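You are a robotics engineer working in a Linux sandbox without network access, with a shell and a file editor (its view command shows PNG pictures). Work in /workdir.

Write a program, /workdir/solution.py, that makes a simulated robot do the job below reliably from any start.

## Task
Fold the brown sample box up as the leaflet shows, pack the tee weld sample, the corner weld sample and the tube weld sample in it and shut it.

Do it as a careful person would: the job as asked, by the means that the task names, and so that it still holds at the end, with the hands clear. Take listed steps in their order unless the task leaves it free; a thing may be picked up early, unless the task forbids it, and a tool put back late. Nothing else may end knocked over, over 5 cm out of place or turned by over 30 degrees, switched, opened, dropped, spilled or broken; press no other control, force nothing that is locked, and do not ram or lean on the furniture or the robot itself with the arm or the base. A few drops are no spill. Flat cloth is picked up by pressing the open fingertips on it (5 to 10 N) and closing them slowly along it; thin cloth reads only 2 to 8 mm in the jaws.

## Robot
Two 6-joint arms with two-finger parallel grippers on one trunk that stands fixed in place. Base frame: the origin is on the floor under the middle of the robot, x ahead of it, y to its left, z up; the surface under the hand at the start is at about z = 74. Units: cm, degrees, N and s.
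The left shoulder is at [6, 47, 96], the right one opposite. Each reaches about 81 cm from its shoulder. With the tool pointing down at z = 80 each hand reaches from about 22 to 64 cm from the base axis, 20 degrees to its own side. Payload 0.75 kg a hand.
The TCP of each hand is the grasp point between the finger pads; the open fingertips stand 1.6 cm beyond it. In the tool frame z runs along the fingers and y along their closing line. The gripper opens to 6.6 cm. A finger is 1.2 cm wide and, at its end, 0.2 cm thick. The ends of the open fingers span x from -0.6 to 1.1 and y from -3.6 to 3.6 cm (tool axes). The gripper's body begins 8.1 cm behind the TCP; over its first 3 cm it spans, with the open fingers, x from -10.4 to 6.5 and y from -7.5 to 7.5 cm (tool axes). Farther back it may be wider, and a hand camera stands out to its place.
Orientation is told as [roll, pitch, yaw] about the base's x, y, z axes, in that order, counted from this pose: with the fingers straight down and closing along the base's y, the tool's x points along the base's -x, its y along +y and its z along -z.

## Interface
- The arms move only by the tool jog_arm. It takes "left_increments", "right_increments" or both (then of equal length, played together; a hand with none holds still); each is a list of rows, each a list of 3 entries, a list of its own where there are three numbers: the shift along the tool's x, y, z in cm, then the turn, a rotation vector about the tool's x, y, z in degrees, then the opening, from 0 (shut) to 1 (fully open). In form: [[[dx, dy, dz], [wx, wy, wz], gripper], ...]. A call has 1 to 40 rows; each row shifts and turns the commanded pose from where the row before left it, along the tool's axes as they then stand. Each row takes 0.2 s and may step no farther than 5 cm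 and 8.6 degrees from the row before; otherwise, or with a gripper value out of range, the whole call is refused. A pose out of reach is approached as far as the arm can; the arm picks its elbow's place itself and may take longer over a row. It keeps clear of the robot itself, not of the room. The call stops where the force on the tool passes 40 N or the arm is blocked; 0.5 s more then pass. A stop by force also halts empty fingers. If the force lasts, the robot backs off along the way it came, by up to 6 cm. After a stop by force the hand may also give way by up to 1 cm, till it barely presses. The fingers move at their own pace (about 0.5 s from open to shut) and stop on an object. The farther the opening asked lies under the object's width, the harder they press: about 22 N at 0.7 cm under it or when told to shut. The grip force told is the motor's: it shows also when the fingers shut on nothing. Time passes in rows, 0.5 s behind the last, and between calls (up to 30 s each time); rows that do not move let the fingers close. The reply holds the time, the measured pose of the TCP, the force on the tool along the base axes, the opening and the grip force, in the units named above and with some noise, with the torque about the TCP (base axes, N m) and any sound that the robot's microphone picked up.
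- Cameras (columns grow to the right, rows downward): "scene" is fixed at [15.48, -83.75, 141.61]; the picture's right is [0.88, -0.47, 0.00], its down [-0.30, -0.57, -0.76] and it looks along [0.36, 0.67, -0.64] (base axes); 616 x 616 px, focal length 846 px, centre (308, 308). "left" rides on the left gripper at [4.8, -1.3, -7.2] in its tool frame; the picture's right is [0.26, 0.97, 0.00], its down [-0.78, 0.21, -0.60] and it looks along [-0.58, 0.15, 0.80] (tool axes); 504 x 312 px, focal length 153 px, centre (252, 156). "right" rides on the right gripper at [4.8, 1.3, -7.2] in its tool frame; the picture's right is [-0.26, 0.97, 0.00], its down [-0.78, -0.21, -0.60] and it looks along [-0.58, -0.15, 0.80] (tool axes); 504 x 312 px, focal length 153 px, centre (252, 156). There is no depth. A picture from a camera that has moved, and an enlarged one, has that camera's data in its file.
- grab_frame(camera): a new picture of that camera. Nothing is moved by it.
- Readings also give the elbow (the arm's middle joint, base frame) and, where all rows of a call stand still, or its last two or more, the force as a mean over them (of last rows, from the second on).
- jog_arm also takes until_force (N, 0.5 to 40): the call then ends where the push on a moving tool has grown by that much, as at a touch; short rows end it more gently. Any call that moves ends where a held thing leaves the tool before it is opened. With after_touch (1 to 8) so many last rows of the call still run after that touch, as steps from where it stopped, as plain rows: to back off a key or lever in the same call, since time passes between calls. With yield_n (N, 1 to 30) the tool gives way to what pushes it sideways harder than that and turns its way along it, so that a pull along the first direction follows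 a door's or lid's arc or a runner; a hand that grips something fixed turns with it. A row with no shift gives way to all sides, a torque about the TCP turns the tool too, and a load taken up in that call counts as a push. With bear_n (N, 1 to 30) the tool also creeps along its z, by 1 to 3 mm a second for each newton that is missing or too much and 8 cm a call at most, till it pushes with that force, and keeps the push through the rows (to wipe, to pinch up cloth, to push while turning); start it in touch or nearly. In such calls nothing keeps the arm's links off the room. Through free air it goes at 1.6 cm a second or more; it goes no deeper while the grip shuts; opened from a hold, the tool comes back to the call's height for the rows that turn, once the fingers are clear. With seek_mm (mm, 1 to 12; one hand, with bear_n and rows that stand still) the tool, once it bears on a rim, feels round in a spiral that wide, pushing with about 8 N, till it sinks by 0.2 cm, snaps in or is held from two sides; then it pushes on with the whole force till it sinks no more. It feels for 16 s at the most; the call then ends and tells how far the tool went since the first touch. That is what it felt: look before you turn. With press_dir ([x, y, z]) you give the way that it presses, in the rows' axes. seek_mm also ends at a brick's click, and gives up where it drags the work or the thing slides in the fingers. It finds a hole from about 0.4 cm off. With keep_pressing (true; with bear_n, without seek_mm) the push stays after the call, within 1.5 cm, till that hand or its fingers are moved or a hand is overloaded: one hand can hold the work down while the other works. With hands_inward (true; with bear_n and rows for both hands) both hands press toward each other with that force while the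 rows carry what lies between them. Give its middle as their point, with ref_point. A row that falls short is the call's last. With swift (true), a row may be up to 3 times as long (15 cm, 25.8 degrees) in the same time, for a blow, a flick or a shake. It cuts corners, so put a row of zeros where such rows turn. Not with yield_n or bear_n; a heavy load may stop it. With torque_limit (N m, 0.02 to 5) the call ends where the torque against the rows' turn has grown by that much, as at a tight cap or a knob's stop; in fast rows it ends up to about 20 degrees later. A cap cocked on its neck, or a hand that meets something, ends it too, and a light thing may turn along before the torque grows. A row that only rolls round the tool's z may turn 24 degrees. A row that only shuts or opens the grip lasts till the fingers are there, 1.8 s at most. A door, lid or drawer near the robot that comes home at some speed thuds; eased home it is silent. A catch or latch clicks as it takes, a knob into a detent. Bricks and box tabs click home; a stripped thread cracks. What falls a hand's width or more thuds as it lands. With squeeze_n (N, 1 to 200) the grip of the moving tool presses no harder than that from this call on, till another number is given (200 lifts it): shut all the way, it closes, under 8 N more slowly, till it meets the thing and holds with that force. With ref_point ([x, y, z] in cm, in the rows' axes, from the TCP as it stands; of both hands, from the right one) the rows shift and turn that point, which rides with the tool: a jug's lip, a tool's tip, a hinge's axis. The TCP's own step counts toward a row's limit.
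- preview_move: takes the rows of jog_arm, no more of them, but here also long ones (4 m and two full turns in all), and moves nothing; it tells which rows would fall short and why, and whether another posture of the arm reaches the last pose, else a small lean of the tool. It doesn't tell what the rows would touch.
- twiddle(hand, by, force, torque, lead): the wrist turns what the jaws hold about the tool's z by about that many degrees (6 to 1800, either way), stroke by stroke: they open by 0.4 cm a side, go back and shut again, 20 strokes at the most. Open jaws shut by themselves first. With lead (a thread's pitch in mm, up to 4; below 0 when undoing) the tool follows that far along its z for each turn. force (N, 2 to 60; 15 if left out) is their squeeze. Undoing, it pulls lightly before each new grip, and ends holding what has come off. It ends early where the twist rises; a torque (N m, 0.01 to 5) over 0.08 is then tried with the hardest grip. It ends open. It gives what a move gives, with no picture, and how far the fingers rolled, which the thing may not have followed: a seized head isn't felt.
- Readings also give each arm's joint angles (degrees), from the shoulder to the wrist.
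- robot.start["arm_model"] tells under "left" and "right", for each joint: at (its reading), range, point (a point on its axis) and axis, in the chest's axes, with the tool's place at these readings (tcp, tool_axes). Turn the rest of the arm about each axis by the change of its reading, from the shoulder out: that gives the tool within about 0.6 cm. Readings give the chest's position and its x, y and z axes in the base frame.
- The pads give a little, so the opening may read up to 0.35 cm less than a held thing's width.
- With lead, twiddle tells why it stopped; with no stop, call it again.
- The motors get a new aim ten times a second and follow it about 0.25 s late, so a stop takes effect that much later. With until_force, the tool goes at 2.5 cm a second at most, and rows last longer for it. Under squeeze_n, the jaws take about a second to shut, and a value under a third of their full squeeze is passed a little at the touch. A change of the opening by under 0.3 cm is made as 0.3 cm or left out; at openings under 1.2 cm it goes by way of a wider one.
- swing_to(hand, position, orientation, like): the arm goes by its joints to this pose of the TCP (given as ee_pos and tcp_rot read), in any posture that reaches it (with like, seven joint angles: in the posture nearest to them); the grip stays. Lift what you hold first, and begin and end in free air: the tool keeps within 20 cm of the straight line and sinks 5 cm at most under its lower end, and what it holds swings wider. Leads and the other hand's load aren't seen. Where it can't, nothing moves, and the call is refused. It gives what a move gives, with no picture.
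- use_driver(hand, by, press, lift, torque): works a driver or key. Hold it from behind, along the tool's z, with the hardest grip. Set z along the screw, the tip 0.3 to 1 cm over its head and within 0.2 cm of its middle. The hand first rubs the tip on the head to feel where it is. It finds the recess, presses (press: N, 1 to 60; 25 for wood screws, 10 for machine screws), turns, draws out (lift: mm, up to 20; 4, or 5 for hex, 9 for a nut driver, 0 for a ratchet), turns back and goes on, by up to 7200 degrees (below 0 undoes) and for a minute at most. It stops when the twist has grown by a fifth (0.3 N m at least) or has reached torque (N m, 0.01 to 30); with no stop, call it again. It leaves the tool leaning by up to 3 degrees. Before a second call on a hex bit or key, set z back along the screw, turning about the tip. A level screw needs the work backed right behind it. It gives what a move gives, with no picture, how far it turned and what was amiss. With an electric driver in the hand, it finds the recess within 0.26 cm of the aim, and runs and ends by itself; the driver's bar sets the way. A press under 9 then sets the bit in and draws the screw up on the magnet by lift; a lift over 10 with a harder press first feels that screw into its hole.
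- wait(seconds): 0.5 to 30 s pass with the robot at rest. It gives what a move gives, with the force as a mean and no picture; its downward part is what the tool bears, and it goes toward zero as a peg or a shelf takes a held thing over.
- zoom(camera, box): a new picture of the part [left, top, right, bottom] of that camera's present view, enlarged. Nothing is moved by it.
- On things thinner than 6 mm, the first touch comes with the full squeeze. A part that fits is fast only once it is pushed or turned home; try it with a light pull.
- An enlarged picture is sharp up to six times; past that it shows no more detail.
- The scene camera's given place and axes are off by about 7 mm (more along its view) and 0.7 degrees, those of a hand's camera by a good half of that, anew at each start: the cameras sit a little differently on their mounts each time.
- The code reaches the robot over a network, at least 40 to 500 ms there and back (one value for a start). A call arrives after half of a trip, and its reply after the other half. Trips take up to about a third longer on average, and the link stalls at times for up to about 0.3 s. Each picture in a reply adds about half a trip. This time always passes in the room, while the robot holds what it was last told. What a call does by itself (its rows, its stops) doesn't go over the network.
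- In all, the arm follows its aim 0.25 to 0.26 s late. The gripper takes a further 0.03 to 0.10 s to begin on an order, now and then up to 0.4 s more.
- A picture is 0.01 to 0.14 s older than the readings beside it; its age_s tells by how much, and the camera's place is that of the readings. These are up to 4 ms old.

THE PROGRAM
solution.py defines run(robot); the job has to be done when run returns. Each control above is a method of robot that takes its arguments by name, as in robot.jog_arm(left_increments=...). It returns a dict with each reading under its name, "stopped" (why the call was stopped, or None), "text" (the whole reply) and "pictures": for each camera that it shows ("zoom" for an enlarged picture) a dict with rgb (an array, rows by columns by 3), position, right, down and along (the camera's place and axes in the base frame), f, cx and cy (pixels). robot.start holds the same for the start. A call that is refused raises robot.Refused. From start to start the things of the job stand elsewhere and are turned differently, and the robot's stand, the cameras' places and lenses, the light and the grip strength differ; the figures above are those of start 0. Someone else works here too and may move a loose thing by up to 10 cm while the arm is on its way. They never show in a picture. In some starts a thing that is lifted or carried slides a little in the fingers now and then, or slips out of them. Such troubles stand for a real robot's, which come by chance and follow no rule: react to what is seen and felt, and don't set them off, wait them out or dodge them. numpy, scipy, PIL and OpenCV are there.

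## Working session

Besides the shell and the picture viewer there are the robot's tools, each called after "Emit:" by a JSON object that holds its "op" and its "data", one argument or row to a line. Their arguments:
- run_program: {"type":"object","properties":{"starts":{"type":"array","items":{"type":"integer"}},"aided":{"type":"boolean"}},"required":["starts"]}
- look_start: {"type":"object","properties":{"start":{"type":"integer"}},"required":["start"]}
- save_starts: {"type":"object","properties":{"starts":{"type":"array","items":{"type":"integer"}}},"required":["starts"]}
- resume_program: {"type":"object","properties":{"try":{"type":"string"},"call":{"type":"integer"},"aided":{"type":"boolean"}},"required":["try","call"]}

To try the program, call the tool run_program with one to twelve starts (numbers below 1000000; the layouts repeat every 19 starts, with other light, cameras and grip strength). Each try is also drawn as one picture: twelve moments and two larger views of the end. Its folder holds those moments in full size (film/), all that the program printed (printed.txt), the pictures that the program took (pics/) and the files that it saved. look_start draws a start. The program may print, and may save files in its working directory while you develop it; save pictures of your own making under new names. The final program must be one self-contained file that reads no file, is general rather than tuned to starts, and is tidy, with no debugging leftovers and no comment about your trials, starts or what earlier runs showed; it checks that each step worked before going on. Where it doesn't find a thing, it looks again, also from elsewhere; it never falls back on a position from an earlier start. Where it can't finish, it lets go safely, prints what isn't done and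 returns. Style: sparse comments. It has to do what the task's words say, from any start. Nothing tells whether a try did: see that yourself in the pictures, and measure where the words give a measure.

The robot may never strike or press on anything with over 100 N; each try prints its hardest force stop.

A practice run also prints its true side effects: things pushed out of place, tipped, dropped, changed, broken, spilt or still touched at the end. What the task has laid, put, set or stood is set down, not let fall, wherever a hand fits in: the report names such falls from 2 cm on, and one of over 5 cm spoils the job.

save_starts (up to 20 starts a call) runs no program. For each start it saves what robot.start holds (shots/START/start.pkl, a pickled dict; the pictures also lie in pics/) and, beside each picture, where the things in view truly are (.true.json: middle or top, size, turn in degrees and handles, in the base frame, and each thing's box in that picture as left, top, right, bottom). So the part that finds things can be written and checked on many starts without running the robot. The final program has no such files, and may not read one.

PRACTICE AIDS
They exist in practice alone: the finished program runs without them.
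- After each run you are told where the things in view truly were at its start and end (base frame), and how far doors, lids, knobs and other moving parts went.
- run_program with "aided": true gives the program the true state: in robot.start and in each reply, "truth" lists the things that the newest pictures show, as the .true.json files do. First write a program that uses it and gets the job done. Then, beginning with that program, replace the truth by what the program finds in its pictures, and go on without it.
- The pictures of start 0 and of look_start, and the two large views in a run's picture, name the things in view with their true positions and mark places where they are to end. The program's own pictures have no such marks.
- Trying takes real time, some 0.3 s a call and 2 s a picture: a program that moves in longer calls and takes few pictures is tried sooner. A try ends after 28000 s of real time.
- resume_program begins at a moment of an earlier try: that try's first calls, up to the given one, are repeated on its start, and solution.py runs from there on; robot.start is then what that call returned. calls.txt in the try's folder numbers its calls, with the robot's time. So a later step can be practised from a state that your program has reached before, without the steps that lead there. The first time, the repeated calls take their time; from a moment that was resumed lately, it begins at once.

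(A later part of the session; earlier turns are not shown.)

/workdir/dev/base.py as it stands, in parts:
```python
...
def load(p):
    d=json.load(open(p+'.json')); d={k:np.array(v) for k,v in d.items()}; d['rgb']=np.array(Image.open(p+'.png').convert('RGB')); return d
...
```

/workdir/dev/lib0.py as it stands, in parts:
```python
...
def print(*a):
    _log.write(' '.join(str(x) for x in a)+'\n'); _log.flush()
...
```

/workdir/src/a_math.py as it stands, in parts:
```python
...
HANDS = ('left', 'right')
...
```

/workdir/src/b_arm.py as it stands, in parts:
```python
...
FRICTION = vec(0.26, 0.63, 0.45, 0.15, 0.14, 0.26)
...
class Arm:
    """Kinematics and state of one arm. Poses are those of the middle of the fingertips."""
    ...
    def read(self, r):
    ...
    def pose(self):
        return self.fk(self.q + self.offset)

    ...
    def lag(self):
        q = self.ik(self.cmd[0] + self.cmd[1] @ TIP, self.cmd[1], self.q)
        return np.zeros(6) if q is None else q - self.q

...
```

View /tmp/m.png

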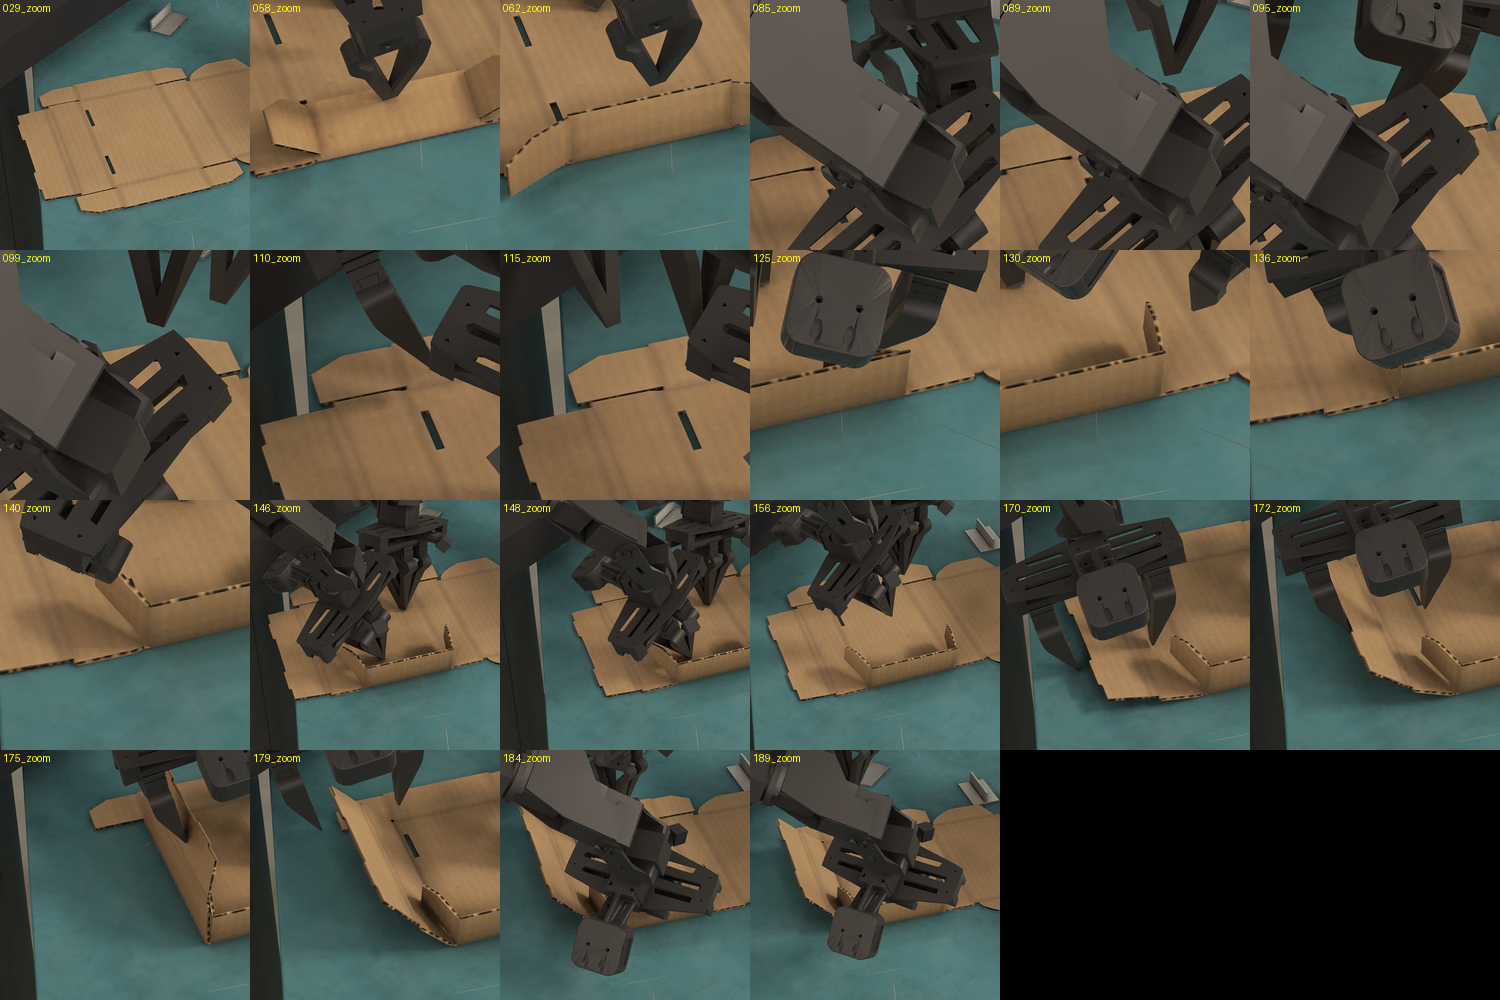

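```bash
cd /workdir && python3 - <<'E'
exec(open('/workdir/dev/lib.py').read())
import glob
for f in ['runs/039_start8/ck_rolled.pkl','runs/039_start8/ck_raised.pkl','runs/041_start8/ck_rolled.pkl']+sorted(glob.glob('runs/043_start8/ck_*.pkl')):
    d=pickle.load(open(f,'rb'))
    for h in HANDS:
        a=Arm.__new__(Arm); a.__dict__.update(d['arms'][h][2])
        if a.push.any(): continue
        print(f[5:],h,'miss',a.goal[0]-a.pose()[0],'\n    lag',a.lag(),'head',a.heading,'sag',a.sag,'res',a.lag()-a.heading*FRICTION-a.sag,'q',a.q.round())
E
```

```text
039_start8/ck_rolled.pkl right miss [0.08 0.26 0.86] 
    lag [-0.19 -1.36 -0.64  0.19  0.29  0.37] head [-1. -1. -1. -1.  1.  1.] sag [ 0.01  0.05  0.07  0.17 -0.12  0.08] res [ 0.06 -0.78 -0.27  0.17  0.27  0.03] q [46. 46. 64. 12. 71. 78.]
039_start8/ck_raised.pkl right miss [ 0.1  -0.03  0.42] 
    lag [-0.38 -1.01 -0.55  0.31  0.36  0.08] head [-1. -1. -1. -1.  1.  1.] sag [-0.02  0.05  0.06  0.5  -0.18 -0.34] res [-0.1  -0.43 -0.16 -0.04  0.39  0.16] q [ 50.  26.  93.   3.  51. -97.]
041_start8/ck_rolled.pkl left miss [0.27 0.22 0.17] 
    lag [ 0.11 -1.21  0.01 -0.   -0.09 -0.06] head [-0.99 -1.   -1.    1.    1.   -1.  ] sag [-0.04 -0.33  0.36 -0.18 -0.32  0.24] res [ 0.4  -0.24  0.09  0.03  0.09 -0.04] q [-43.  38.  86. -35.  58. -83.]
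041_start8/ck_rolled.pkl right miss [ 0.14 -0.04  0.57] 
    lag [ 0.1  -1.39 -0.13  0.23  0.03  0.03] head [ 1. -1. -1. -1.  1.  1.] sag [-0.   -0.01  0.04  0.33 -0.06 -0.23] res [-0.15 -0.76  0.29  0.04 -0.05 -0.  ] q [46. 47. 61. 12. 73. 77.]
043_start8/ck_ears.pkl right miss [0.11 0.1  0.02] 
    lag [-0.42 -0.83 -0.43  0.1  -0.    0.01] head [-1. -1. -1. -1.  1.  1.] sag [-0.1  -0.39  0.37  0.05 -0.3  -0.1 ] res [-0.07  0.2  -0.35  0.2   0.16 -0.15] q [34. 33. 89. 27. 62. 11.]
043_start8/ck_raised.pkl right miss [0.21 0.14 0.24] 
    lag [-0.33 -0.69 -0.75  0.16  0.08 -0.05] head [-1.   -1.   -1.   -0.84  1.    1.  ] sag [-0.11 -0.02  0.15  0.61 -0.19 -0.43] res [ 0.04 -0.04 -0.45 -0.32  0.12  0.13] q [48. 24. 97.  3. 50. 85.]
043_start8/ck_righted.pkl left miss [ 0.11 -0.04 -0.05] 
    lag [-0.26 -0.91 -0.45 -0.3   0.05  0.08] head [-1. -1. -1.  1.  1. -1.] sag [-0.14 -0.44  0.16 -0.27 -0.04  0.19] res [ 0.14  0.16 -0.16 -0.18 -0.05  0.15] q [-57.  28.  98.  -8.  40. 117.]
043_start8/ck_righted.pkl right miss [ 0.06 -0.01  0.5 ] 
    lag [-0.17 -1.54  0.02  0.05 -0.22 -0.17] head [-1. -1. -1. -1.  1.  1.] sag [ 0.13 -0.19  0.04  0.15 -0.15 -0.05] res [-0.03 -0.72  0.42  0.05 -0.21 -0.38] q [31. 49. 64. 35. 58. 98.]
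043_start8/ck_sides.pkl left miss [ 0.24 -0.13  0.37] 
    lag [-0.28 -1.13 -0.63 -0.36  0.07  0.47] head [-1. -1. -1. -1.  1.  1.] sag [-0.05 -0.28  0.16 -0.63 -0.22  0.28] res [ 0.03 -0.22 -0.34  0.41  0.15 -0.06] q [ -65.   36.   82.    5.   55. -123.]
043_start8/ck_slid.pkl left miss [0.02 0.01 0.24] 
    lag [ 0.12 -1.35 -0.12  0.08 -0.27 -0.27] head [ 1. -1. -1.  1.  1. -1.] sag [-0.12 -0.37  0.18 -0.22 -0.35  0.2 ] res [-0.02 -0.34  0.16  0.15 -0.06 -0.21] q [-51.  36.  86. -10.  39. 135.]
043_start8/ck_slid.pkl right miss [0.02 0.13 0.46] 
    lag [-0.24 -1.19 -0.39  0.14 -0.02 -0.03] head [-1. -1. -1. -1.  1.  1.] sag [-0.11 -0.1   0.15  0.54 -0.31 -0.58] res [ 0.13 -0.45 -0.08 -0.25  0.16  0.29] q [  46.   39.   82.   14.   40. -140.]
```

```bash
cd /workdir && ls && ls dev src && wc -l src/*.py dev/*.py
```

```text
__pycache__
dev
pics
runs
shots
solution.py
src
start0
dev:
base.py
blank.py
dbg.py
e1.py
e10.py
e11.py
e2.py
e3.py
e4.py
e5.py
e6.py
e7.py
e8.py
e9.py
f1.py
f2.py
f3.py
f4.py
f5.py
fake.py
geom.py
kin.py
last.sh
leaflets.pkl
lib.py
lib0.py
mk.sh
mock.py
mont.py
outl.py
pnp.py
rect.py
t1.py
t10.py
t11.py
t2.py
t3.py
t4.py
t5.py
t6.py
t7.py
t8.py
t9.py
top.py
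u1.py
u2.py
u3.py
u4.py
u5.py
u6.py
u7.py

src:
a_math.py
b_arm.py
c_box.py
d_sight.py
e_job.py
f_fold.py
    66 src/a_math.py
   211 src/b_arm.py
    94 src/c_box.py
   231 src/d_sight.py
   181 src/e_job.py
   326 src/f_fold.py
    21 dev/base.py
    12 dev/blank.py
    61 dev/dbg.py
    28 dev/e1.py
    18 dev/e10.py
    36 dev/e11.py
    13 dev/e2.py
    24 dev/e3.py
    23 dev/e4.py
    19 dev/e5.py
    15 dev/e6.py
    27 dev/e7.py
    19 dev/e8.py
    20 dev/e9.py
     9 dev/f1.py
    21 dev/f2.py
     7 dev/f3.py
    18 dev/f4.py
    11 dev/f5.py
    25 dev/fake.py
    15 dev/geom.py
    32 dev/kin.py
    21 dev/lib.py
    68 dev/lib0.py
    10 dev/mock.py
    13 dev/mont.py
    20 dev/outl.py
    43 dev/pnp.py
    26 dev/rect.py
     8 dev/t1.py
    17 dev/t10.py
    11 dev/t11.py
    22 dev/t2.py
    13 dev/t3.py
    23 dev/t4.py
    11 dev/t5.py
    37 dev/t6.py
     8 dev/t7.py
    19 dev/t8.py
    17 dev/t9.py
    15 dev/top.py
    16 dev/u1.py
    14 dev/u2.py
     8 dev/u3.py
     7 dev/u4.py
    12 dev/u5.py
    14 dev/u6.py
    13 dev/u7.py
  2069 total
```

```bash
cd /workdir && cat src/a_math.py src/b_arm.py
```

```text
from itertools import product

import numpy as np
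import cv2
from scipy.ndimage import distance_transform_edt, map_coordinates
from scipy.optimize import least_squares
from scipy.spatial.transform import Rotation

HANDS = ('left', 'right')
UP = np.array([0., 0., 1.])


def vec(*a):
    return np.array(a, float)


def unit(v):
    v = np.asarray(v, float)
    return v / np.linalg.norm(v)


def sin(deg):
    return np.sin(np.radians(deg))


def cos(deg):
    return np.cos(np.radians(deg))


def turn(deg):
    return cv2.Rodrigues(np.radians(np.asarray(deg, float)))[0]


def turn_of(R):
    return np.degrees(Rotation.from_matrix(R).as_rotvec())


def wrap(deg):
    return (deg + 180) % 360 - 180


def rx(deg):
    c, s = cos(deg), sin(deg)
    return np.array([[1, 0, 0], [0, c, -s], [0, s, c]])


def ry(deg):
    c, s = cos(deg), sin(deg)
    return np.array([[c, 0, s], [0, 1, 0], [-s, 0, c]])


def rz(deg):
    c, s = cos(deg), sin(deg)
    return np.array([[c, -s, 0], [s, c, 0], [0, 0, 1]])


def axes(z, y):
    z = unit(z)
    y = unit(y - z * np.dot(y, z))
    return np.stack([np.cross(y, z), y, z], 1)


class Trouble(Exception):
    pass


# ---------------------------------------------------------------- arms

DOWN = np.diag([-1., 1., -1.])
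UPPER, UPPER_BEND, FORE, WRIST = 30.59, 11.23, 30.0, 19.98
TIP = vec(0.45, 0, 1.61)
SPAN = 6.6
FRICTION = vec(0.26, 0.63, 0.45, 0.15, 0.14, 0.26)
STIFFNESS = vec(43, 265, 227, 10, 37, 10.4)
LIMITS = np.array([[-170, 170], [-100, 68], [5, 174], [-170, 170], [5, 123], [-171, 171]])
HAND_BALLS = np.array([(-0.45, 0, -11.7, 3.8), (-0.45, 4.8, -11.7, 3.3), (-0.45, -4.8, -11.7, 3.3), (4.5, 0, -9.4, 2.0),
                       (-8.7, 0, -13.2, 3.2), (-4.5, 0, -15, 2.5), (-0.45, 0, -17, 3.6), (-0.45, 0, -21.6, 3.6)])
FINGER_BALLS = np.array([(0, 0, -1.2, 0.8), (0, 0.2, -3.2, 1.5), (-0.2, 0.6, -6.2, 2.5)])


class Arm:
    """Kinematics and state of one arm. Poses are those of the middle of the fingertips."""
    finger = 0

    def __init__(self, name, reading):
        self.name = name
        self.side = 1 if name == 'left' else -1
        self.shoulder = np.add(reading['chest position'], reading['arm_model'][name]['point'][1])
        self.offset, self.mount = np.zeros(6), np.zeros(6)
        self.sag = np.zeros(6)
        self.heading = np.zeros(6)
        self.read(reading)
        picture, (p, R) = reading['pictures'][name], self.told
        self.camera = ((picture['position'] - p) @ R - TIP, R.T @ np.stack([picture[k] for k in ('right', 'down', 'along')], 1))
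        self.cmd = self.told
        self.grip = min(1., self.gap / SPAN)
        self.goal = self.pose()
        self.push = np.zeros(3)
        self.bend = np.zeros(6)
        self.finger = 0

    def read(self, r):
        a, s = r[self.name + '_joint angles'], -self.side
        rough = vec(s * a[0], a[1], a[3], s * a[4], a[5], s * a[6])
        R = Rotation.from_euler('xyz', r[self.name + '_tcp_rot'], degrees=True).as_matrix() @ DOWN
        self.told = (vec(*r[self.name + '_ee_pos']), R)
        fine = self.ik(self.told[0] + R @ TIP, R, rough)
        self.q = fine if fine is not None and np.abs(fine - rough).max() < 0.4 else rough
        self.gap = r[self.name + '_finger_gap']
        self.force = vec(*r[self.name + '_wrist_force'])

    def chain(self, q):
        A = rz(q[0])
        elbow = self.shoulder + A @ ry(q[1] + UPPER_BEND)[:, 2] * UPPER
        F = A @ ry(q[1] + q[2] - 90)
        return elbow, elbow + F[:, 0] * FORE, F @ rx(q[3]) @ ry(q[4]) @ rx(q[5]) @ ry(90)

    def fk(self, q):
        _, wrist, R = self.chain(q)
        return wrist + R @ (TIP + [0, 0, WRIST]), R

    def ik(self, p, R, near):
        d = p - R @ (TIP + [0, 0, WRIST]) - self.shoulder
        r, far = np.hypot(d[0], d[1]), np.linalg.norm(d)
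        if not 8 < far < UPPER + FORE - 0.1:
            return None
        waist = np.degrees(np.arctan2(d[1], d[0]))
        upper = np.degrees(np.arctan2(r, d[2]) - np.arccos((UPPER**2 + far**2 - FORE**2) / (2 * UPPER * far)))
        bend = 180 - np.degrees(np.arccos((UPPER**2 + FORE**2 - far**2) / (2 * UPPER * FORE)))
        M = (rz(waist) @ ry(upper + bend - 90)).T @ R @ ry(-90)
        options = []
        for s in (1, -1):
            w = np.degrees([np.arctan2(s * M[1, 0], -s * M[2, 0]), s * np.arccos(np.clip(M[0, 0], -1, 1)),
                            np.arctan2(s * M[0, 1], s * M[0, 2])])
            options.append(np.r_[waist, upper - UPPER_BEND, bend + UPPER_BEND, near[3:] + wrap(w - near[3:])])
        return min(options, key=lambda q: np.abs(q - near).sum())

    def solve(self, p, R):
        """The joint angles for a pose with the wrist bent the usual way, or None."""
        q = self.ik(p, R, vec(0, 0, 0, 0, 400, 0))
        if q is not None:
            q = wrap(q)
            if q[4] < 0:
                q[3:] = wrap(q[3] + 180), -q[4], wrap(q[5] + 180)
        return q

    def ease(self, q):
        """How many degrees a posture stays away from the joints' ends and from a stretched arm or wrist."""
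        return -99 if q is None else min((q - LIMITS[:, 0]).min(), (LIMITS[:, 1] - q).min(), q[2] - 25, q[4] - 12)

    def balls(self, q, grip):
        elbow, wrist, R = self.chain(q)
        half = FINGER_BALLS + [0, grip * SPAN / 2, 0, 0]
        hand = np.r_[half, half * [1, -1, 1, 1], HAND_BALLS]
        hand[:, :3] = wrist + (hand[:, :3] + TIP + [0, 0, WRIST]) @ R.T
        return np.r_[hand, [(*(wrist + (elbow - wrist) * t), 4.5) for t in (0.25, 0.5, 0.75, 1)]]

    def pose(self):
        return self.fk(self.q + self.offset)

    def give(self, q, push):
        """How far the joints yield when the fingertips push with this force."""
        tips = np.array([p + R[:, 1] * self.finger * self.grip * SPAN / 2 for p, R in map(self.fk, q + 0.01 * np.eye(7, 6))])
        J = (tips[:6] - tips[6]) / np.radians(0.01) / 100
        return np.degrees(J @ push / STIFFNESS)

    def spring(self, push):
        """How far this push would move the fingertips if nothing stood against it."""
        q = self.q + self.offset
        return (self.fk(q + 0.1 * self.give(q, push))[0] - self.fk(q)[0]) * 10

    def rows(self, path):
        """Rows that lead through the poses, with joint friction and sag made up for."""
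        q, out = self.q, []
        for p, R, grip, push in path:
            want = self.ik(p, R, q + self.offset)
            if want is None:
                raise Trouble('the %s hand cannot reach %s' % (self.name, np.round(p)))
            bend = self.give(want, push) if push.any() else np.zeros(6)
            want = want - self.offset
            drive = want - q + (bend - self.bend) * (np.abs(want - q) < 0.03) * ((FRICTION < 0.3) | (np.linalg.norm(push) > 8))
            self.heading = np.clip(self.heading + drive / 0.06, -1, 1)
            q, self.bend, self.push = want, bend, push
            P, Q = self.fk(q + bend + self.sag + FRICTION * self.heading)
            P = P - Q @ TIP
            out.append([(self.cmd[1].T @ (P - self.cmd[0])).tolist(), turn_of(self.cmd[1].T @ Q).tolist(), float(grip)])
            self.cmd, self.goal, self.grip = (P, Q), (p, R), grip
        return out

    def resume(self):
        self.cmd, self.goal, self.heading = self.told, self.pose(), np.zeros(6)
        self.push, self.bend = np.zeros(3), np.zeros(6)

    def lag(self):
        q = self.ik(self.cmd[0] + self.cmd[1] @ TIP, self.cmd[1], self.q)
        return np.zeros(6) if q is None else q - self.q

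    def learn_sag(self, before):
        moved = (np.abs(self.q - before) > 1.0) & (np.abs(self.heading) > 0.99)
        self.sag += 0.4 * moved * np.clip(self.lag() - FRICTION * self.heading - self.sag, -1.5, 1.5)


class Rig:
    def __init__(self, robot):
        self.robot = robot
        self.arms = {h: Arm(h, robot.start) for h in HANDS}
        self.reply = robot.start

    def __getitem__(self, hand):
        return self.arms[hand]

    def take(self, reply):
        self.reply = reply
        for arm in self.arms.values():
            arm.read(reply)

    def move(self, ways, step=1.5, spin=6., free=False, rest=0, **options):
        """Moves the hands together through their waypoints (p, R, opening, push); None keeps a value."""
        last = {h: (*self[h].goal, self[h].grip, self[h].push) for h in ways}
        paths = {h: [] for h in ways}
        for k in range(max(map(len, ways.values()))):
            ends, n = {}, 1
            for h, way in ways.items():
                point = tuple(way[k]) if k < len(way) else ()
                ends[h] = [old if new is None else new for old, new in zip(last[h], (point + (None,) * 4))]
                n = max(n, int(np.ceil(max(np.linalg.norm(ends[h][0] - last[h][0]) / step,
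                                           np.linalg.norm(turn_of(last[h][1].T @ ends[h][1])) / spin,
                                           np.linalg.norm(ends[h][3] - last[h][3]) / 3))))
            for h, (P, Q, G, F) in ends.items():
                p, R, g, f = last[h]
                w = turn_of(R.T @ Q)
                paths[h] += [(p + (P - p) * t, R @ turn(w * t), g + (G - g) * t, f + (F - f) * t)
                             for t in np.arange(1, n + 1) / n]
                last[h] = (P, Q, G, F)
        return self.play({h: path + path[-1:] * rest for h, path in paths.items()}, free, **options)

    def play(self, paths, free=False, **options):
        for i in range(0, max(map(len, paths.values())), 40):
            before = {h: self[h].q for h in paths}
            rows = {h + '_increments': self[h].rows(path[i:i + 40]) for h, path in paths.items()}
            self.take(self.robot.jog_arm(**rows, **options))
            if self.reply['stopped']:
                note('stopped:', self.reply['stopped'])
                for arm in self.arms.values():
                    arm.resume()
                raise Trouble('a hand was stopped')
            if free:
                for h in paths:
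                    self[h].learn_sag(before[h])
        return True

    def swing(self, hand, p, R):
        arm = self[hand]
        q = arm.ik(p, R, arm.q + arm.offset)
        if q is None:
            raise Trouble('the %s hand cannot reach %s' % (hand, np.round(p)))
        P, Q = arm.fk(q - arm.offset)
        P, s = P - Q @ TIP, -arm.side
        rpy = Rotation.from_matrix(Q @ DOWN.T).as_euler('xyz', degrees=True)
        self.take(self.robot.swing_to(hand=hand, position=P.tolist(), orientation=rpy.tolist(),
                                      like=[s * q[0], q[1], 0., q[2], s * q[3], q[4], s * q[5]]))
        arm.resume()
        if not self.reply['stopped']:
            arm.cmd, arm.goal = (P, Q), (p, R)

    def settle(self, hands, within=0.12):
        for _ in range(3):
            off = [h for h in hands if np.linalg.norm(self[h].pose()[0] - self[h].goal[0]) > within]
            if not off:
                break
            for h in off:
                arm = self[h]
                miss = arm.ik(*arm.goal, arm.q + arm.offset) - arm.offset - arm.q
                arm.sag += 0.5 * np.clip(miss, -0.6, 0.6) * (miss * arm.heading > 0)
            self.move({h: [()] for h in off})
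```

```bash
cd /workdir && cat src/c_box.py src/d_sight.py
```

```text
# ---------------------------------------------------------------- the box

TABLE = 74.0
HALF_CARD = 0.15
SIDE_X, SIDE_END, EAR_Y, WALL_Y, HEIGHT = 9.15, 13.05, 5.32, 5.65, 3.91
TOP_Y, INNER_Y, INNER_END = 9.56, 10.24, 13.81
WING_X, WING_END, FLAP_Y, FLAP_END = 8.77, 11.83, 19.87, 22.9


def mirrored(half):
    return half + [(-x, y) for x, y in half[::-1]]


def blank_panels():
    """Per panel: parent, direction away from its crease, the crease's distance, outline on the flat blank."""
    panels = {
        'base': (None, None, 0, mirrored([(SIDE_X, -WALL_Y), (SIDE_X, WALL_Y)])),
        'front': ('base', (0, -1), WALL_Y, mirrored([(9.27, -TOP_Y), (9.27, -6.18), (SIDE_X, -WALL_Y)])),
        'top': ('front', (0, -1), TOP_Y, mirrored([(8.85, -INNER_Y), (8.85, -TOP_Y)])),
        'inner': ('top', (0, -1), INNER_Y, mirrored([(8.56, -INNER_END), (8.85, -INNER_Y)])),
        'back': ('base', (0, 1), WALL_Y, mirrored([(SIDE_X, WALL_Y), (SIDE_X, TOP_Y)])),
        'lid': ('back', (0, 1), TOP_Y, mirrored([(WING_X, TOP_Y), (WING_X, FLAP_Y)])),
        'flap': ('lid', (0, 1), FLAP_Y, mirrored([(8.2, FLAP_Y), (7.08, FLAP_END)]))}
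    for s in (1, -1):
        for name, parent, away, crease, outline in (
                ('side', 'base', (s, 0), SIDE_X, [(SIDE_X, -5.33), (SIDE_END, -5.33), (SIDE_END, 5.33), (SIDE_X, 5.33)]),
                ('front ear', ('side', s), (0, -1), EAR_Y,
                 [(9.47, -10.27), (11.82, -10.27), (12.85, -8.28), (12.85, -EAR_Y), (9.47, -EAR_Y)]),
                ('back ear', ('side', s), (0, 1), EAR_Y, [(9.48, EAR_Y), (12.85, EAR_Y), (12.85, 7.95), (11.87, 9.9), (9.48, 9.9)]),
                ('tab', 'inner', None, 0, [(3.46, -14.11), (6.57, -14.11), (6.75, -INNER_END), (3.29, -INNER_END)]),
                ('wing', 'lid', (s, 0), WING_X, [(WING_X, 10.15), (9.35, 10.3), (9.97, 10.71), (10.61, 11.42), (11.23, 12.32),
                                                 (WING_END, 13.56), (WING_END, 17.94), (WING_X, 19.13)])):
            panels[name, s] = (parent, away, crease, [(s * x, y) for x, y in outline][::s])
    return panels


class Panel:
    def __init__(self, parent, away, crease, outline):
        self.parent, self.away = parent, away and vec(*away, 0)
        self.pivot = away and self.away * crease + UP * HALF_CARD
        self.corners = np.c_[outline, np.full(len(outline), HALF_CARD)]
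        sides = np.roll(self.corners, -1, 0) - self.corners
        self.normals = np.array([unit(np.cross(d, UP)) for d in sides])
        counts = (np.linalg.norm(sides, axis=1) / 0.4).astype(int)
        self.rim = np.array([a + d * (i + 0.5) / n for a, d, n in zip(self.corners, sides, counts) for i in range(n)])
        self.rim_normals = np.repeat(self.normals, counts, 0)

    def holds(self, points):
        return (points @ self.normals.T < (self.corners * self.normals).sum(1)).all(-1)


PANELS = {name: Panel(*data) for name, data in blank_panels().items()}
CREASES = [name for name, panel in PANELS.items() if panel.away is not None]


class Box:
    """Place (x, y, yaw) and crease angles. Its own axes: X along the long side, Y towards the lid."""

    def __init__(self, place, angles=()):
        self.place = np.array(place, float)
        self.angles = {**dict.fromkeys(CREASES, 0.), **dict(angles)}
        self.origin, self.axes = vec(*self.place[:2], TABLE), rz(self.place[2])

    def bent(self, angles):
        return Box(self.place, {**self.angles, **angles})

    def world(self, p):
        return self.origin + np.asarray(p, float) @ self.axes.T

    def local(self, p):
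        return (np.asarray(p, float) - self.origin) @ self.axes

    def frames(self):
        frames = {None: (self.axes, self.origin)}
        for name, panel in PANELS.items():
            R, t = frames[panel.parent]
            if self.angles.get(name):
                Q = turn(np.cross(panel.away, UP) * self.angles[name])
                R, t = R @ Q, t + R @ (panel.pivot - Q @ panel.pivot)
            frames[name] = (R, t)
        del frames[None]
        return frames


def card_depth(frames, eye, rays):
    """How far along each ray the nearest panel lies."""
    depth = np.full(len(rays), np.inf)
    for name, (R, t) in frames.items():
        o, d = (eye - t) @ R, rays @ R
        far = (HALF_CARD - o[2]) / np.where(np.abs(d[:, 2]) < 1e-6, 1e-6, d[:, 2])
        depth = np.where((far > 0) & (far < depth) & PANELS[name].holds(o + d * far[:, None]), far, depth)
    return depth


# ---------------------------------------------------------------- pictures

FINGER_EDGES = [[(0.96, 3.27, 1.61), (1.52, 4.31, -1.)], [(0.96, 3.27, 1.61), (-0.06, 3.27, 1.61)],
                [(-0.06, 3.27, 1.61), (-0.96, 3.51, -1.)]]


def sample(image, uv, order=1):
    return map_coordinates(image, [uv[..., 1] - 0.5, uv[..., 0] - 0.5], order=order)


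class View:
    """A picture, sorted into card and table, with the pose that its camera is believed to have."""

    def __init__(self, picture, arm=None):
        self.f, self.centre, self.arm = picture['f'], vec(picture['cx'], picture['cy']), arm
        self.eye = vec(*picture['position'])
        self.axes = np.stack([picture['right'], picture['down'], picture['along']], 1)
        self.given = (self.eye, self.axes)
        if arm:
            p, R = arm.told
            self.q, self.gap = arm.q, arm.gap
            self.given = ((self.eye - p) @ R - TIP, R.T @ self.axes)
        self.rgb = picture['rgb'].astype(np.float32)
        r, g, b = cv2.split(cv2.GaussianBlur(self.rgb, (0, 0), 0.7))
        total = r + g + b + 1
        self.card = (r - b > 0.1 * total) & (r > g) & (g > b) & (r > 45)
        self.table = (g - r > 0.06 * total) & (b - r > 0.05 * total) & (total > 90)
        self.brown = self.card & (r - b > 0.15 * total)
        self.paper = (r >= b - 0.02 * total) & (r - b < 0.12 * total) & (total > 270)
        self.kind = self.card.astype(np.float32) - self.table
        self.tone = self.rgb[..., 0] - 0.3 * self.rgb[..., 2]

    def pose(self, mount, offset=None):
        eye, axes_ = self.given[0] + mount[:3], turn(mount[3:]) @ self.given[1]
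        if self.arm:
            p, R = self.arm.fk(self.q + offset)
            eye, axes_ = p + R @ eye, R @ axes_
        return eye, axes_

    def project(self, points, pose=None):
        eye, axes_ = pose or (self.eye, self.axes)
        d = (points - eye) @ axes_
        return self.centre + self.f * d[..., :2] / np.maximum(d[..., 2:], 0.01)

    def rays(self, uv):
        return np.c_[(uv - self.centre) / self.f, np.ones(len(uv))] @ self.axes.T

    def shows(self, uv, margin=0):
        return ((uv > margin) & (uv < vec(*self.card.shape[::-1]) - margin)).all(-1)

    def outline(self, frames):
        """Rim points that should stand out against the table: panel index, flat point, pixel and outward normal."""
        index, flat, here, beside, out = [], [], [], [], []
        for i, (name, (R, t)) in enumerate(frames.items()):
            rim, normals = PANELS[name].rim, PANELS[name].rim_normals
            along = np.cross(UP, normals)
            away = np.cross(along, rim - (self.eye - t) @ R)
            away *= np.sign((away * normals).sum(1))[:, None]
            points = rim + np.outer(np.sign(away[:, 2]), UP * HALF_CARD)
            index += [i] * len(rim)
            flat.append(points)
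            for store, p in ((here, points), (beside, points + 0.01 * along), (out, points + 1e-3 * away)):
                store.append(self.project(p @ R.T + t))
        index, flat, uv = np.array(index), np.concatenate(flat), np.concatenate(here)
        n = (np.concatenate(beside) - uv)[:, ::-1] * [1, -1]
        n *= (np.sign((n * (np.concatenate(out) - uv)).sum(1)) / (np.linalg.norm(n, axis=1) + 1e-9))[:, None]
        keep = self.shows(uv, 4)
        for step in (0.5, 3.5):
            keep[keep] = np.isinf(card_depth(frames, self.eye, self.rays(uv[keep] + step * n[keep])))
        return index[keep], flat[keep], uv[keep], n[keep]

    def edges(self, uv, n, reach):
        """The nearest step from card to table along each normal: how far off, and whether there is one."""
        s = np.arange(-reach - 3, reach + 3.1, 0.5)
        line = uv[:, None] + n[:, None] * s[:, None]
        kind, tone = sample(self.kind, line, 0), sample(self.tone, line)
        drop = np.maximum(tone[:, 5:-7] - tone[:, 7:-5], 0) * (kind[:, 1:-11] > 0) * (kind[:, 11:-1] < 0)
        s = s[6:-6]
        nearest = s[np.where(drop > 4, np.abs(s), np.inf).argmin(1)]
        drop = drop * (np.abs(s - nearest[:, None]) < 3.1)
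        weight = np.maximum(drop - 0.6 * drop.max(1, initial=0)[:, None], 0)
        return weight @ s / (weight.sum(1) + 1e-9), drop.max(1, initial=0) > 4


def align(views, model, spread, reaches):
    """Fits model(x) -> (box, camera poses) to the outlines. Gives x, its covariance, and outline points matched and missed."""
    x, spread = np.zeros(len(spread)), np.array(spread, float)
    for reach in reaches:
        box, poses = model(x)
        frames, pairs = box.frames(), []
        for view, pose in zip(views, poses):
            view.eye, view.axes = pose
            index, flat, uv, n = view.outline(frames)
            off, found = view.edges(uv, n, reach)
            pairs.append((index[found], flat[found], (uv + n * off[:, None])[found], n[found]))
        scale = max(0.5, reach / 5)

        def misses(x):
            box, poses = model(x)
            R, t = map(np.array, zip(*box.frames().values()))
            return np.concatenate([((view.project(np.einsum('nij,nj->ni', R[index], flat) + t[index], pose) - uv) * n).sum(1)
                                   for view, pose, (index, flat, uv, n) in zip(views, poses, pairs)])

        for _ in range(3):
            miss = misses(x)
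            weight = 1 / (scale**2 + miss**2) / 4
            J = np.array([misses(x + 1e-3 * e) - miss for e in np.eye(len(x))]).T * 1e3
            cover = np.linalg.inv(J.T * weight @ J + np.diag(spread**-2))
            x = x - cover @ (J.T * weight @ miss + x / spread**2)
    box, poses = model(x)
    frames, matched, missed = box.frames(), 0, 0
    for view, pose in zip(views, poses):
        view.eye, view.axes = pose
        _, _, uv, n = view.outline(frames)
        off, found = view.edges(uv, n, 2)
        matched += (found & (np.abs(off) < 1.2)).sum()
        missed += ((sample(view.kind, uv - 3 * n, 0) < 0) | (sample(view.kind, uv + 3 * n, 0) > 0)).sum()
    return x, cover, matched, missed


def place_camera(view, box, shift=2., twist=4., reaches=(40, 25, 15, 8, 4, 2, 2)):
    eye, axes_ = view.eye, view.axes
    return align([view], lambda x: (box, [(eye + x[:3], turn(x[3:]) @ axes_)]), [shift] * 3 + [twist] * 3, reaches)


def place_box(views, box, loose=(), shift=1., reaches=(16, 8, 4, 2, 2)):
    """The box as the views show it; loose tells how many degrees each uncertain crease may be off."""
    loose, poses = dict(loose), [(view.eye, view.axes) for view in views]

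    def model(x):
        return Box(box.place + x[:3], {**box.angles, **{k: box.angles[k] + d for k, d in zip(loose, x[3:])}}), poses

    x, cover, matched, missed = align(views, model, [shift, shift, 4 * shift, *loose.values()], reaches)
    return model(x)[0], matched, missed


GRID = np.stack(np.meshgrid(np.arange(0, 110, 0.5), np.arange(-75, 75, 0.5), [TABLE], indexing='ij'), -1)[:, :, 0]


def from_above(view, image, height=0.):
    return sample(image.astype(np.float32), view.project(GRID + UP * height))


def blank_guesses(views):
    """The likeliest place of the flat blank, and the likeliest with the lid the other way."""
    seen = sum(from_above(view, view.kind) for view in views)
    seen = np.pad(np.clip(seen, -1, 1), 54)
    cells = np.stack(np.meshgrid(*[np.arange(-54, 55) / 2] * 2, [0.], indexing='ij'), -1)[:, :, 0]
    guesses = []
    for yaw in range(0, 360, 4):
        shape = sum(panel.holds(cells @ rz(yaw)) for panel in PANELS.values()).clip(0, 1).astype(np.float32)
        score = cv2.matchTemplate(seen, 2 * shape - cv2.dilate(shape, np.ones((11, 11))), cv2.TM_CCORR)
        guesses.append((score.max(), *GRID[np.unravel_index(score.argmax(), score.shape)][:2], wrap(yaw)))
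    best = max(guesses)
    return [Box(g[1:]) for g in (best, max(g for g in guesses if abs(wrap(g[3] - best[3])) > 120))]


def find_leaflet(views):
    """Balls that cover the leaflet's board, known by its two large drawings and its foot on the table; or None."""
    across = np.arange(-20.5, 21, 0.5)
    drawn = (np.abs(across + 9.7) < 5) | (np.abs(across - 10.4) < 5)
    rows = [('table', 0, -1.2, across), ('paper', 0, 0.9, across), ('brown', 4, 2.3, across[drawn]), ('paper', 4, 2.3, across[~drawn])]
    maps = [np.pad(np.max([from_above(v, getattr(v, kind), z) for v in views], 0), 44) for kind, z, _, _ in rows]
    best = (0.,)
    for yaw in range(-180, 1, 3):
        score = 1
        for seen, (_, _, back, line) in zip(maps, rows):
            cells = np.round(2 * np.c_[line, np.full(len(line), back)] @ rz(yaw)[:2, :2].T).astype(int) + 44
            kernel = np.zeros((89, 89), np.float32)
            kernel[tuple(cells.T)] = 1
            score = score * cv2.matchTemplate(seen, kernel / kernel.sum(), cv2.TM_CCORR)
        best = max(best, (score.max(), *GRID[np.unravel_index(score.argmax(), score.shape)], yaw))
    note('leaflet', np.round(best, 2))
    if best[0] < 0.15:
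        return None
    face = np.array([(a, 0.5 * b + 2, 0.866 * b - 1) for a in np.linspace(-19, 19, 11) for b in np.linspace(1, 28, 8)])
    return np.c_[vec(*best[1:4]) + face @ rz(best[4]).T, np.full(len(face), 3.3)]


def finger_edges(views):
    """Points on the edges of the open fingers: where they are on the hand, their pixels and normals."""
    view = views[0]
    image = np.median([v.rgb[..., 1] for v in views], 0)
    ends = np.array([np.multiply(edge, [1, s, 1]) - TIP for s in (1, -1) for edge in FINGER_EDGES])
    points = ends[:, :1] + np.linspace(0.2, 0.7, 8)[:, None] * (ends[:, 1:] - ends[:, :1])
    inside = np.repeat([[(0.35, 3.6 * s, 0.3) - TIP] for s in (1, -1)], 3, 0)
    best = None
    for rise in np.arange(-1.2, 1.3, 0.2):
        pose = (view.given[0] + view.given[1][:, 2] * rise, view.given[1])
        uv = view.project(points, pose)
        n = np.array([unit(line[-1] - line[0])[::-1] * [1, -1] for line in uv])[:, None]
        n = n * np.sign(((uv - view.project(inside, pose)) * n).sum(-1))[..., None]
        shifts = np.stack(np.meshgrid(*[np.arange(-26, 27.)] * 2), -1).reshape(-1, 1, 1, 2)
        score = (sample(image, uv + shifts + 1.5 * n) - sample(image, uv + shifts - 1.5 * n)).clip(-40, 40).mean((1, 2))
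        if best is None or score.max() > best[0]:
            best = (score.max(), uv + shifts[score.argmax()], n)
    _, uv, n = best
    s = np.arange(-3, 3.1, 0.25)
    line = sample(image, uv[..., None, :] + n[..., None, :] * s[:, None])
    rise = line[..., 4:] - line[..., :-4]
    weight = np.maximum(rise - 0.6 * rise.max(-1, keepdims=True), 1e-9)
    return points, uv + n * (weight @ s[2:-2] / weight.sum(-1))[..., None], n


def calibrate(arms, sightings, boxes):
    """Joint offsets, camera mounts and the blank's places from (view, covariance, index of the place) sightings."""
    fingers = {h: finger_edges([v for v, _, _ in sightings if v.arm is arms[h] and v.gap > 6.4]) for h in HANDS}
    first = {h: next(v for v, _, _ in sightings if v.arm is arms[h]) for h in HANDS}
    noise = np.diag([0.08] * 3 + [0.2] * 3)**2
    whiten = [np.linalg.cholesky(np.linalg.inv(cover + noise)).T for _, cover, _ in sightings]
    spread = np.tile([2.5] * 6 + [0.5] * 3 + [0.4] * 3, 2)

    def misses(x):
        own = dict(zip(HANDS, x[:24].reshape(2, 2, 6)))
        out = [x[:24] / spread]
        for (view, _, k), W in zip(sightings, whiten):
            box, (offset, mount) = Box(boxes[k].place + x[24 + 3 * k:27 + 3 * k]), own[view.arm.name]
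            eye, axes_ = view.pose(mount, offset)
            out.append(W @ np.r_[boxes[k].world(box.local(eye)) - view.eye, turn_of(boxes[k].axes @ box.axes.T @ axes_ @ view.axes.T)])
        for h, (points, uv, n) in fingers.items():
            view, mount = first[h], own[h][1]
            out.append(((view.project(points, (view.given[0] + mount[:3], turn(mount[3:]) @ view.given[1])) - uv) * n).sum(-1).ravel() / 2)
        return np.concatenate(out)

    fit = least_squares(misses, np.zeros(24 + 3 * len(boxes)), loss='soft_l1', f_scale=1.5)
    for h, (offset, mount) in zip(HANDS, fit.x[:24].reshape(2, 2, 6)):
        arms[h].offset, arms[h].mount = offset, mount
    note('calibrated', fit.cost, 'of', len(fit.fun), fit.x)
    return [Box(box.place + d) for box, d in zip(boxes, fit.x[24:].reshape(-1, 3))]
```

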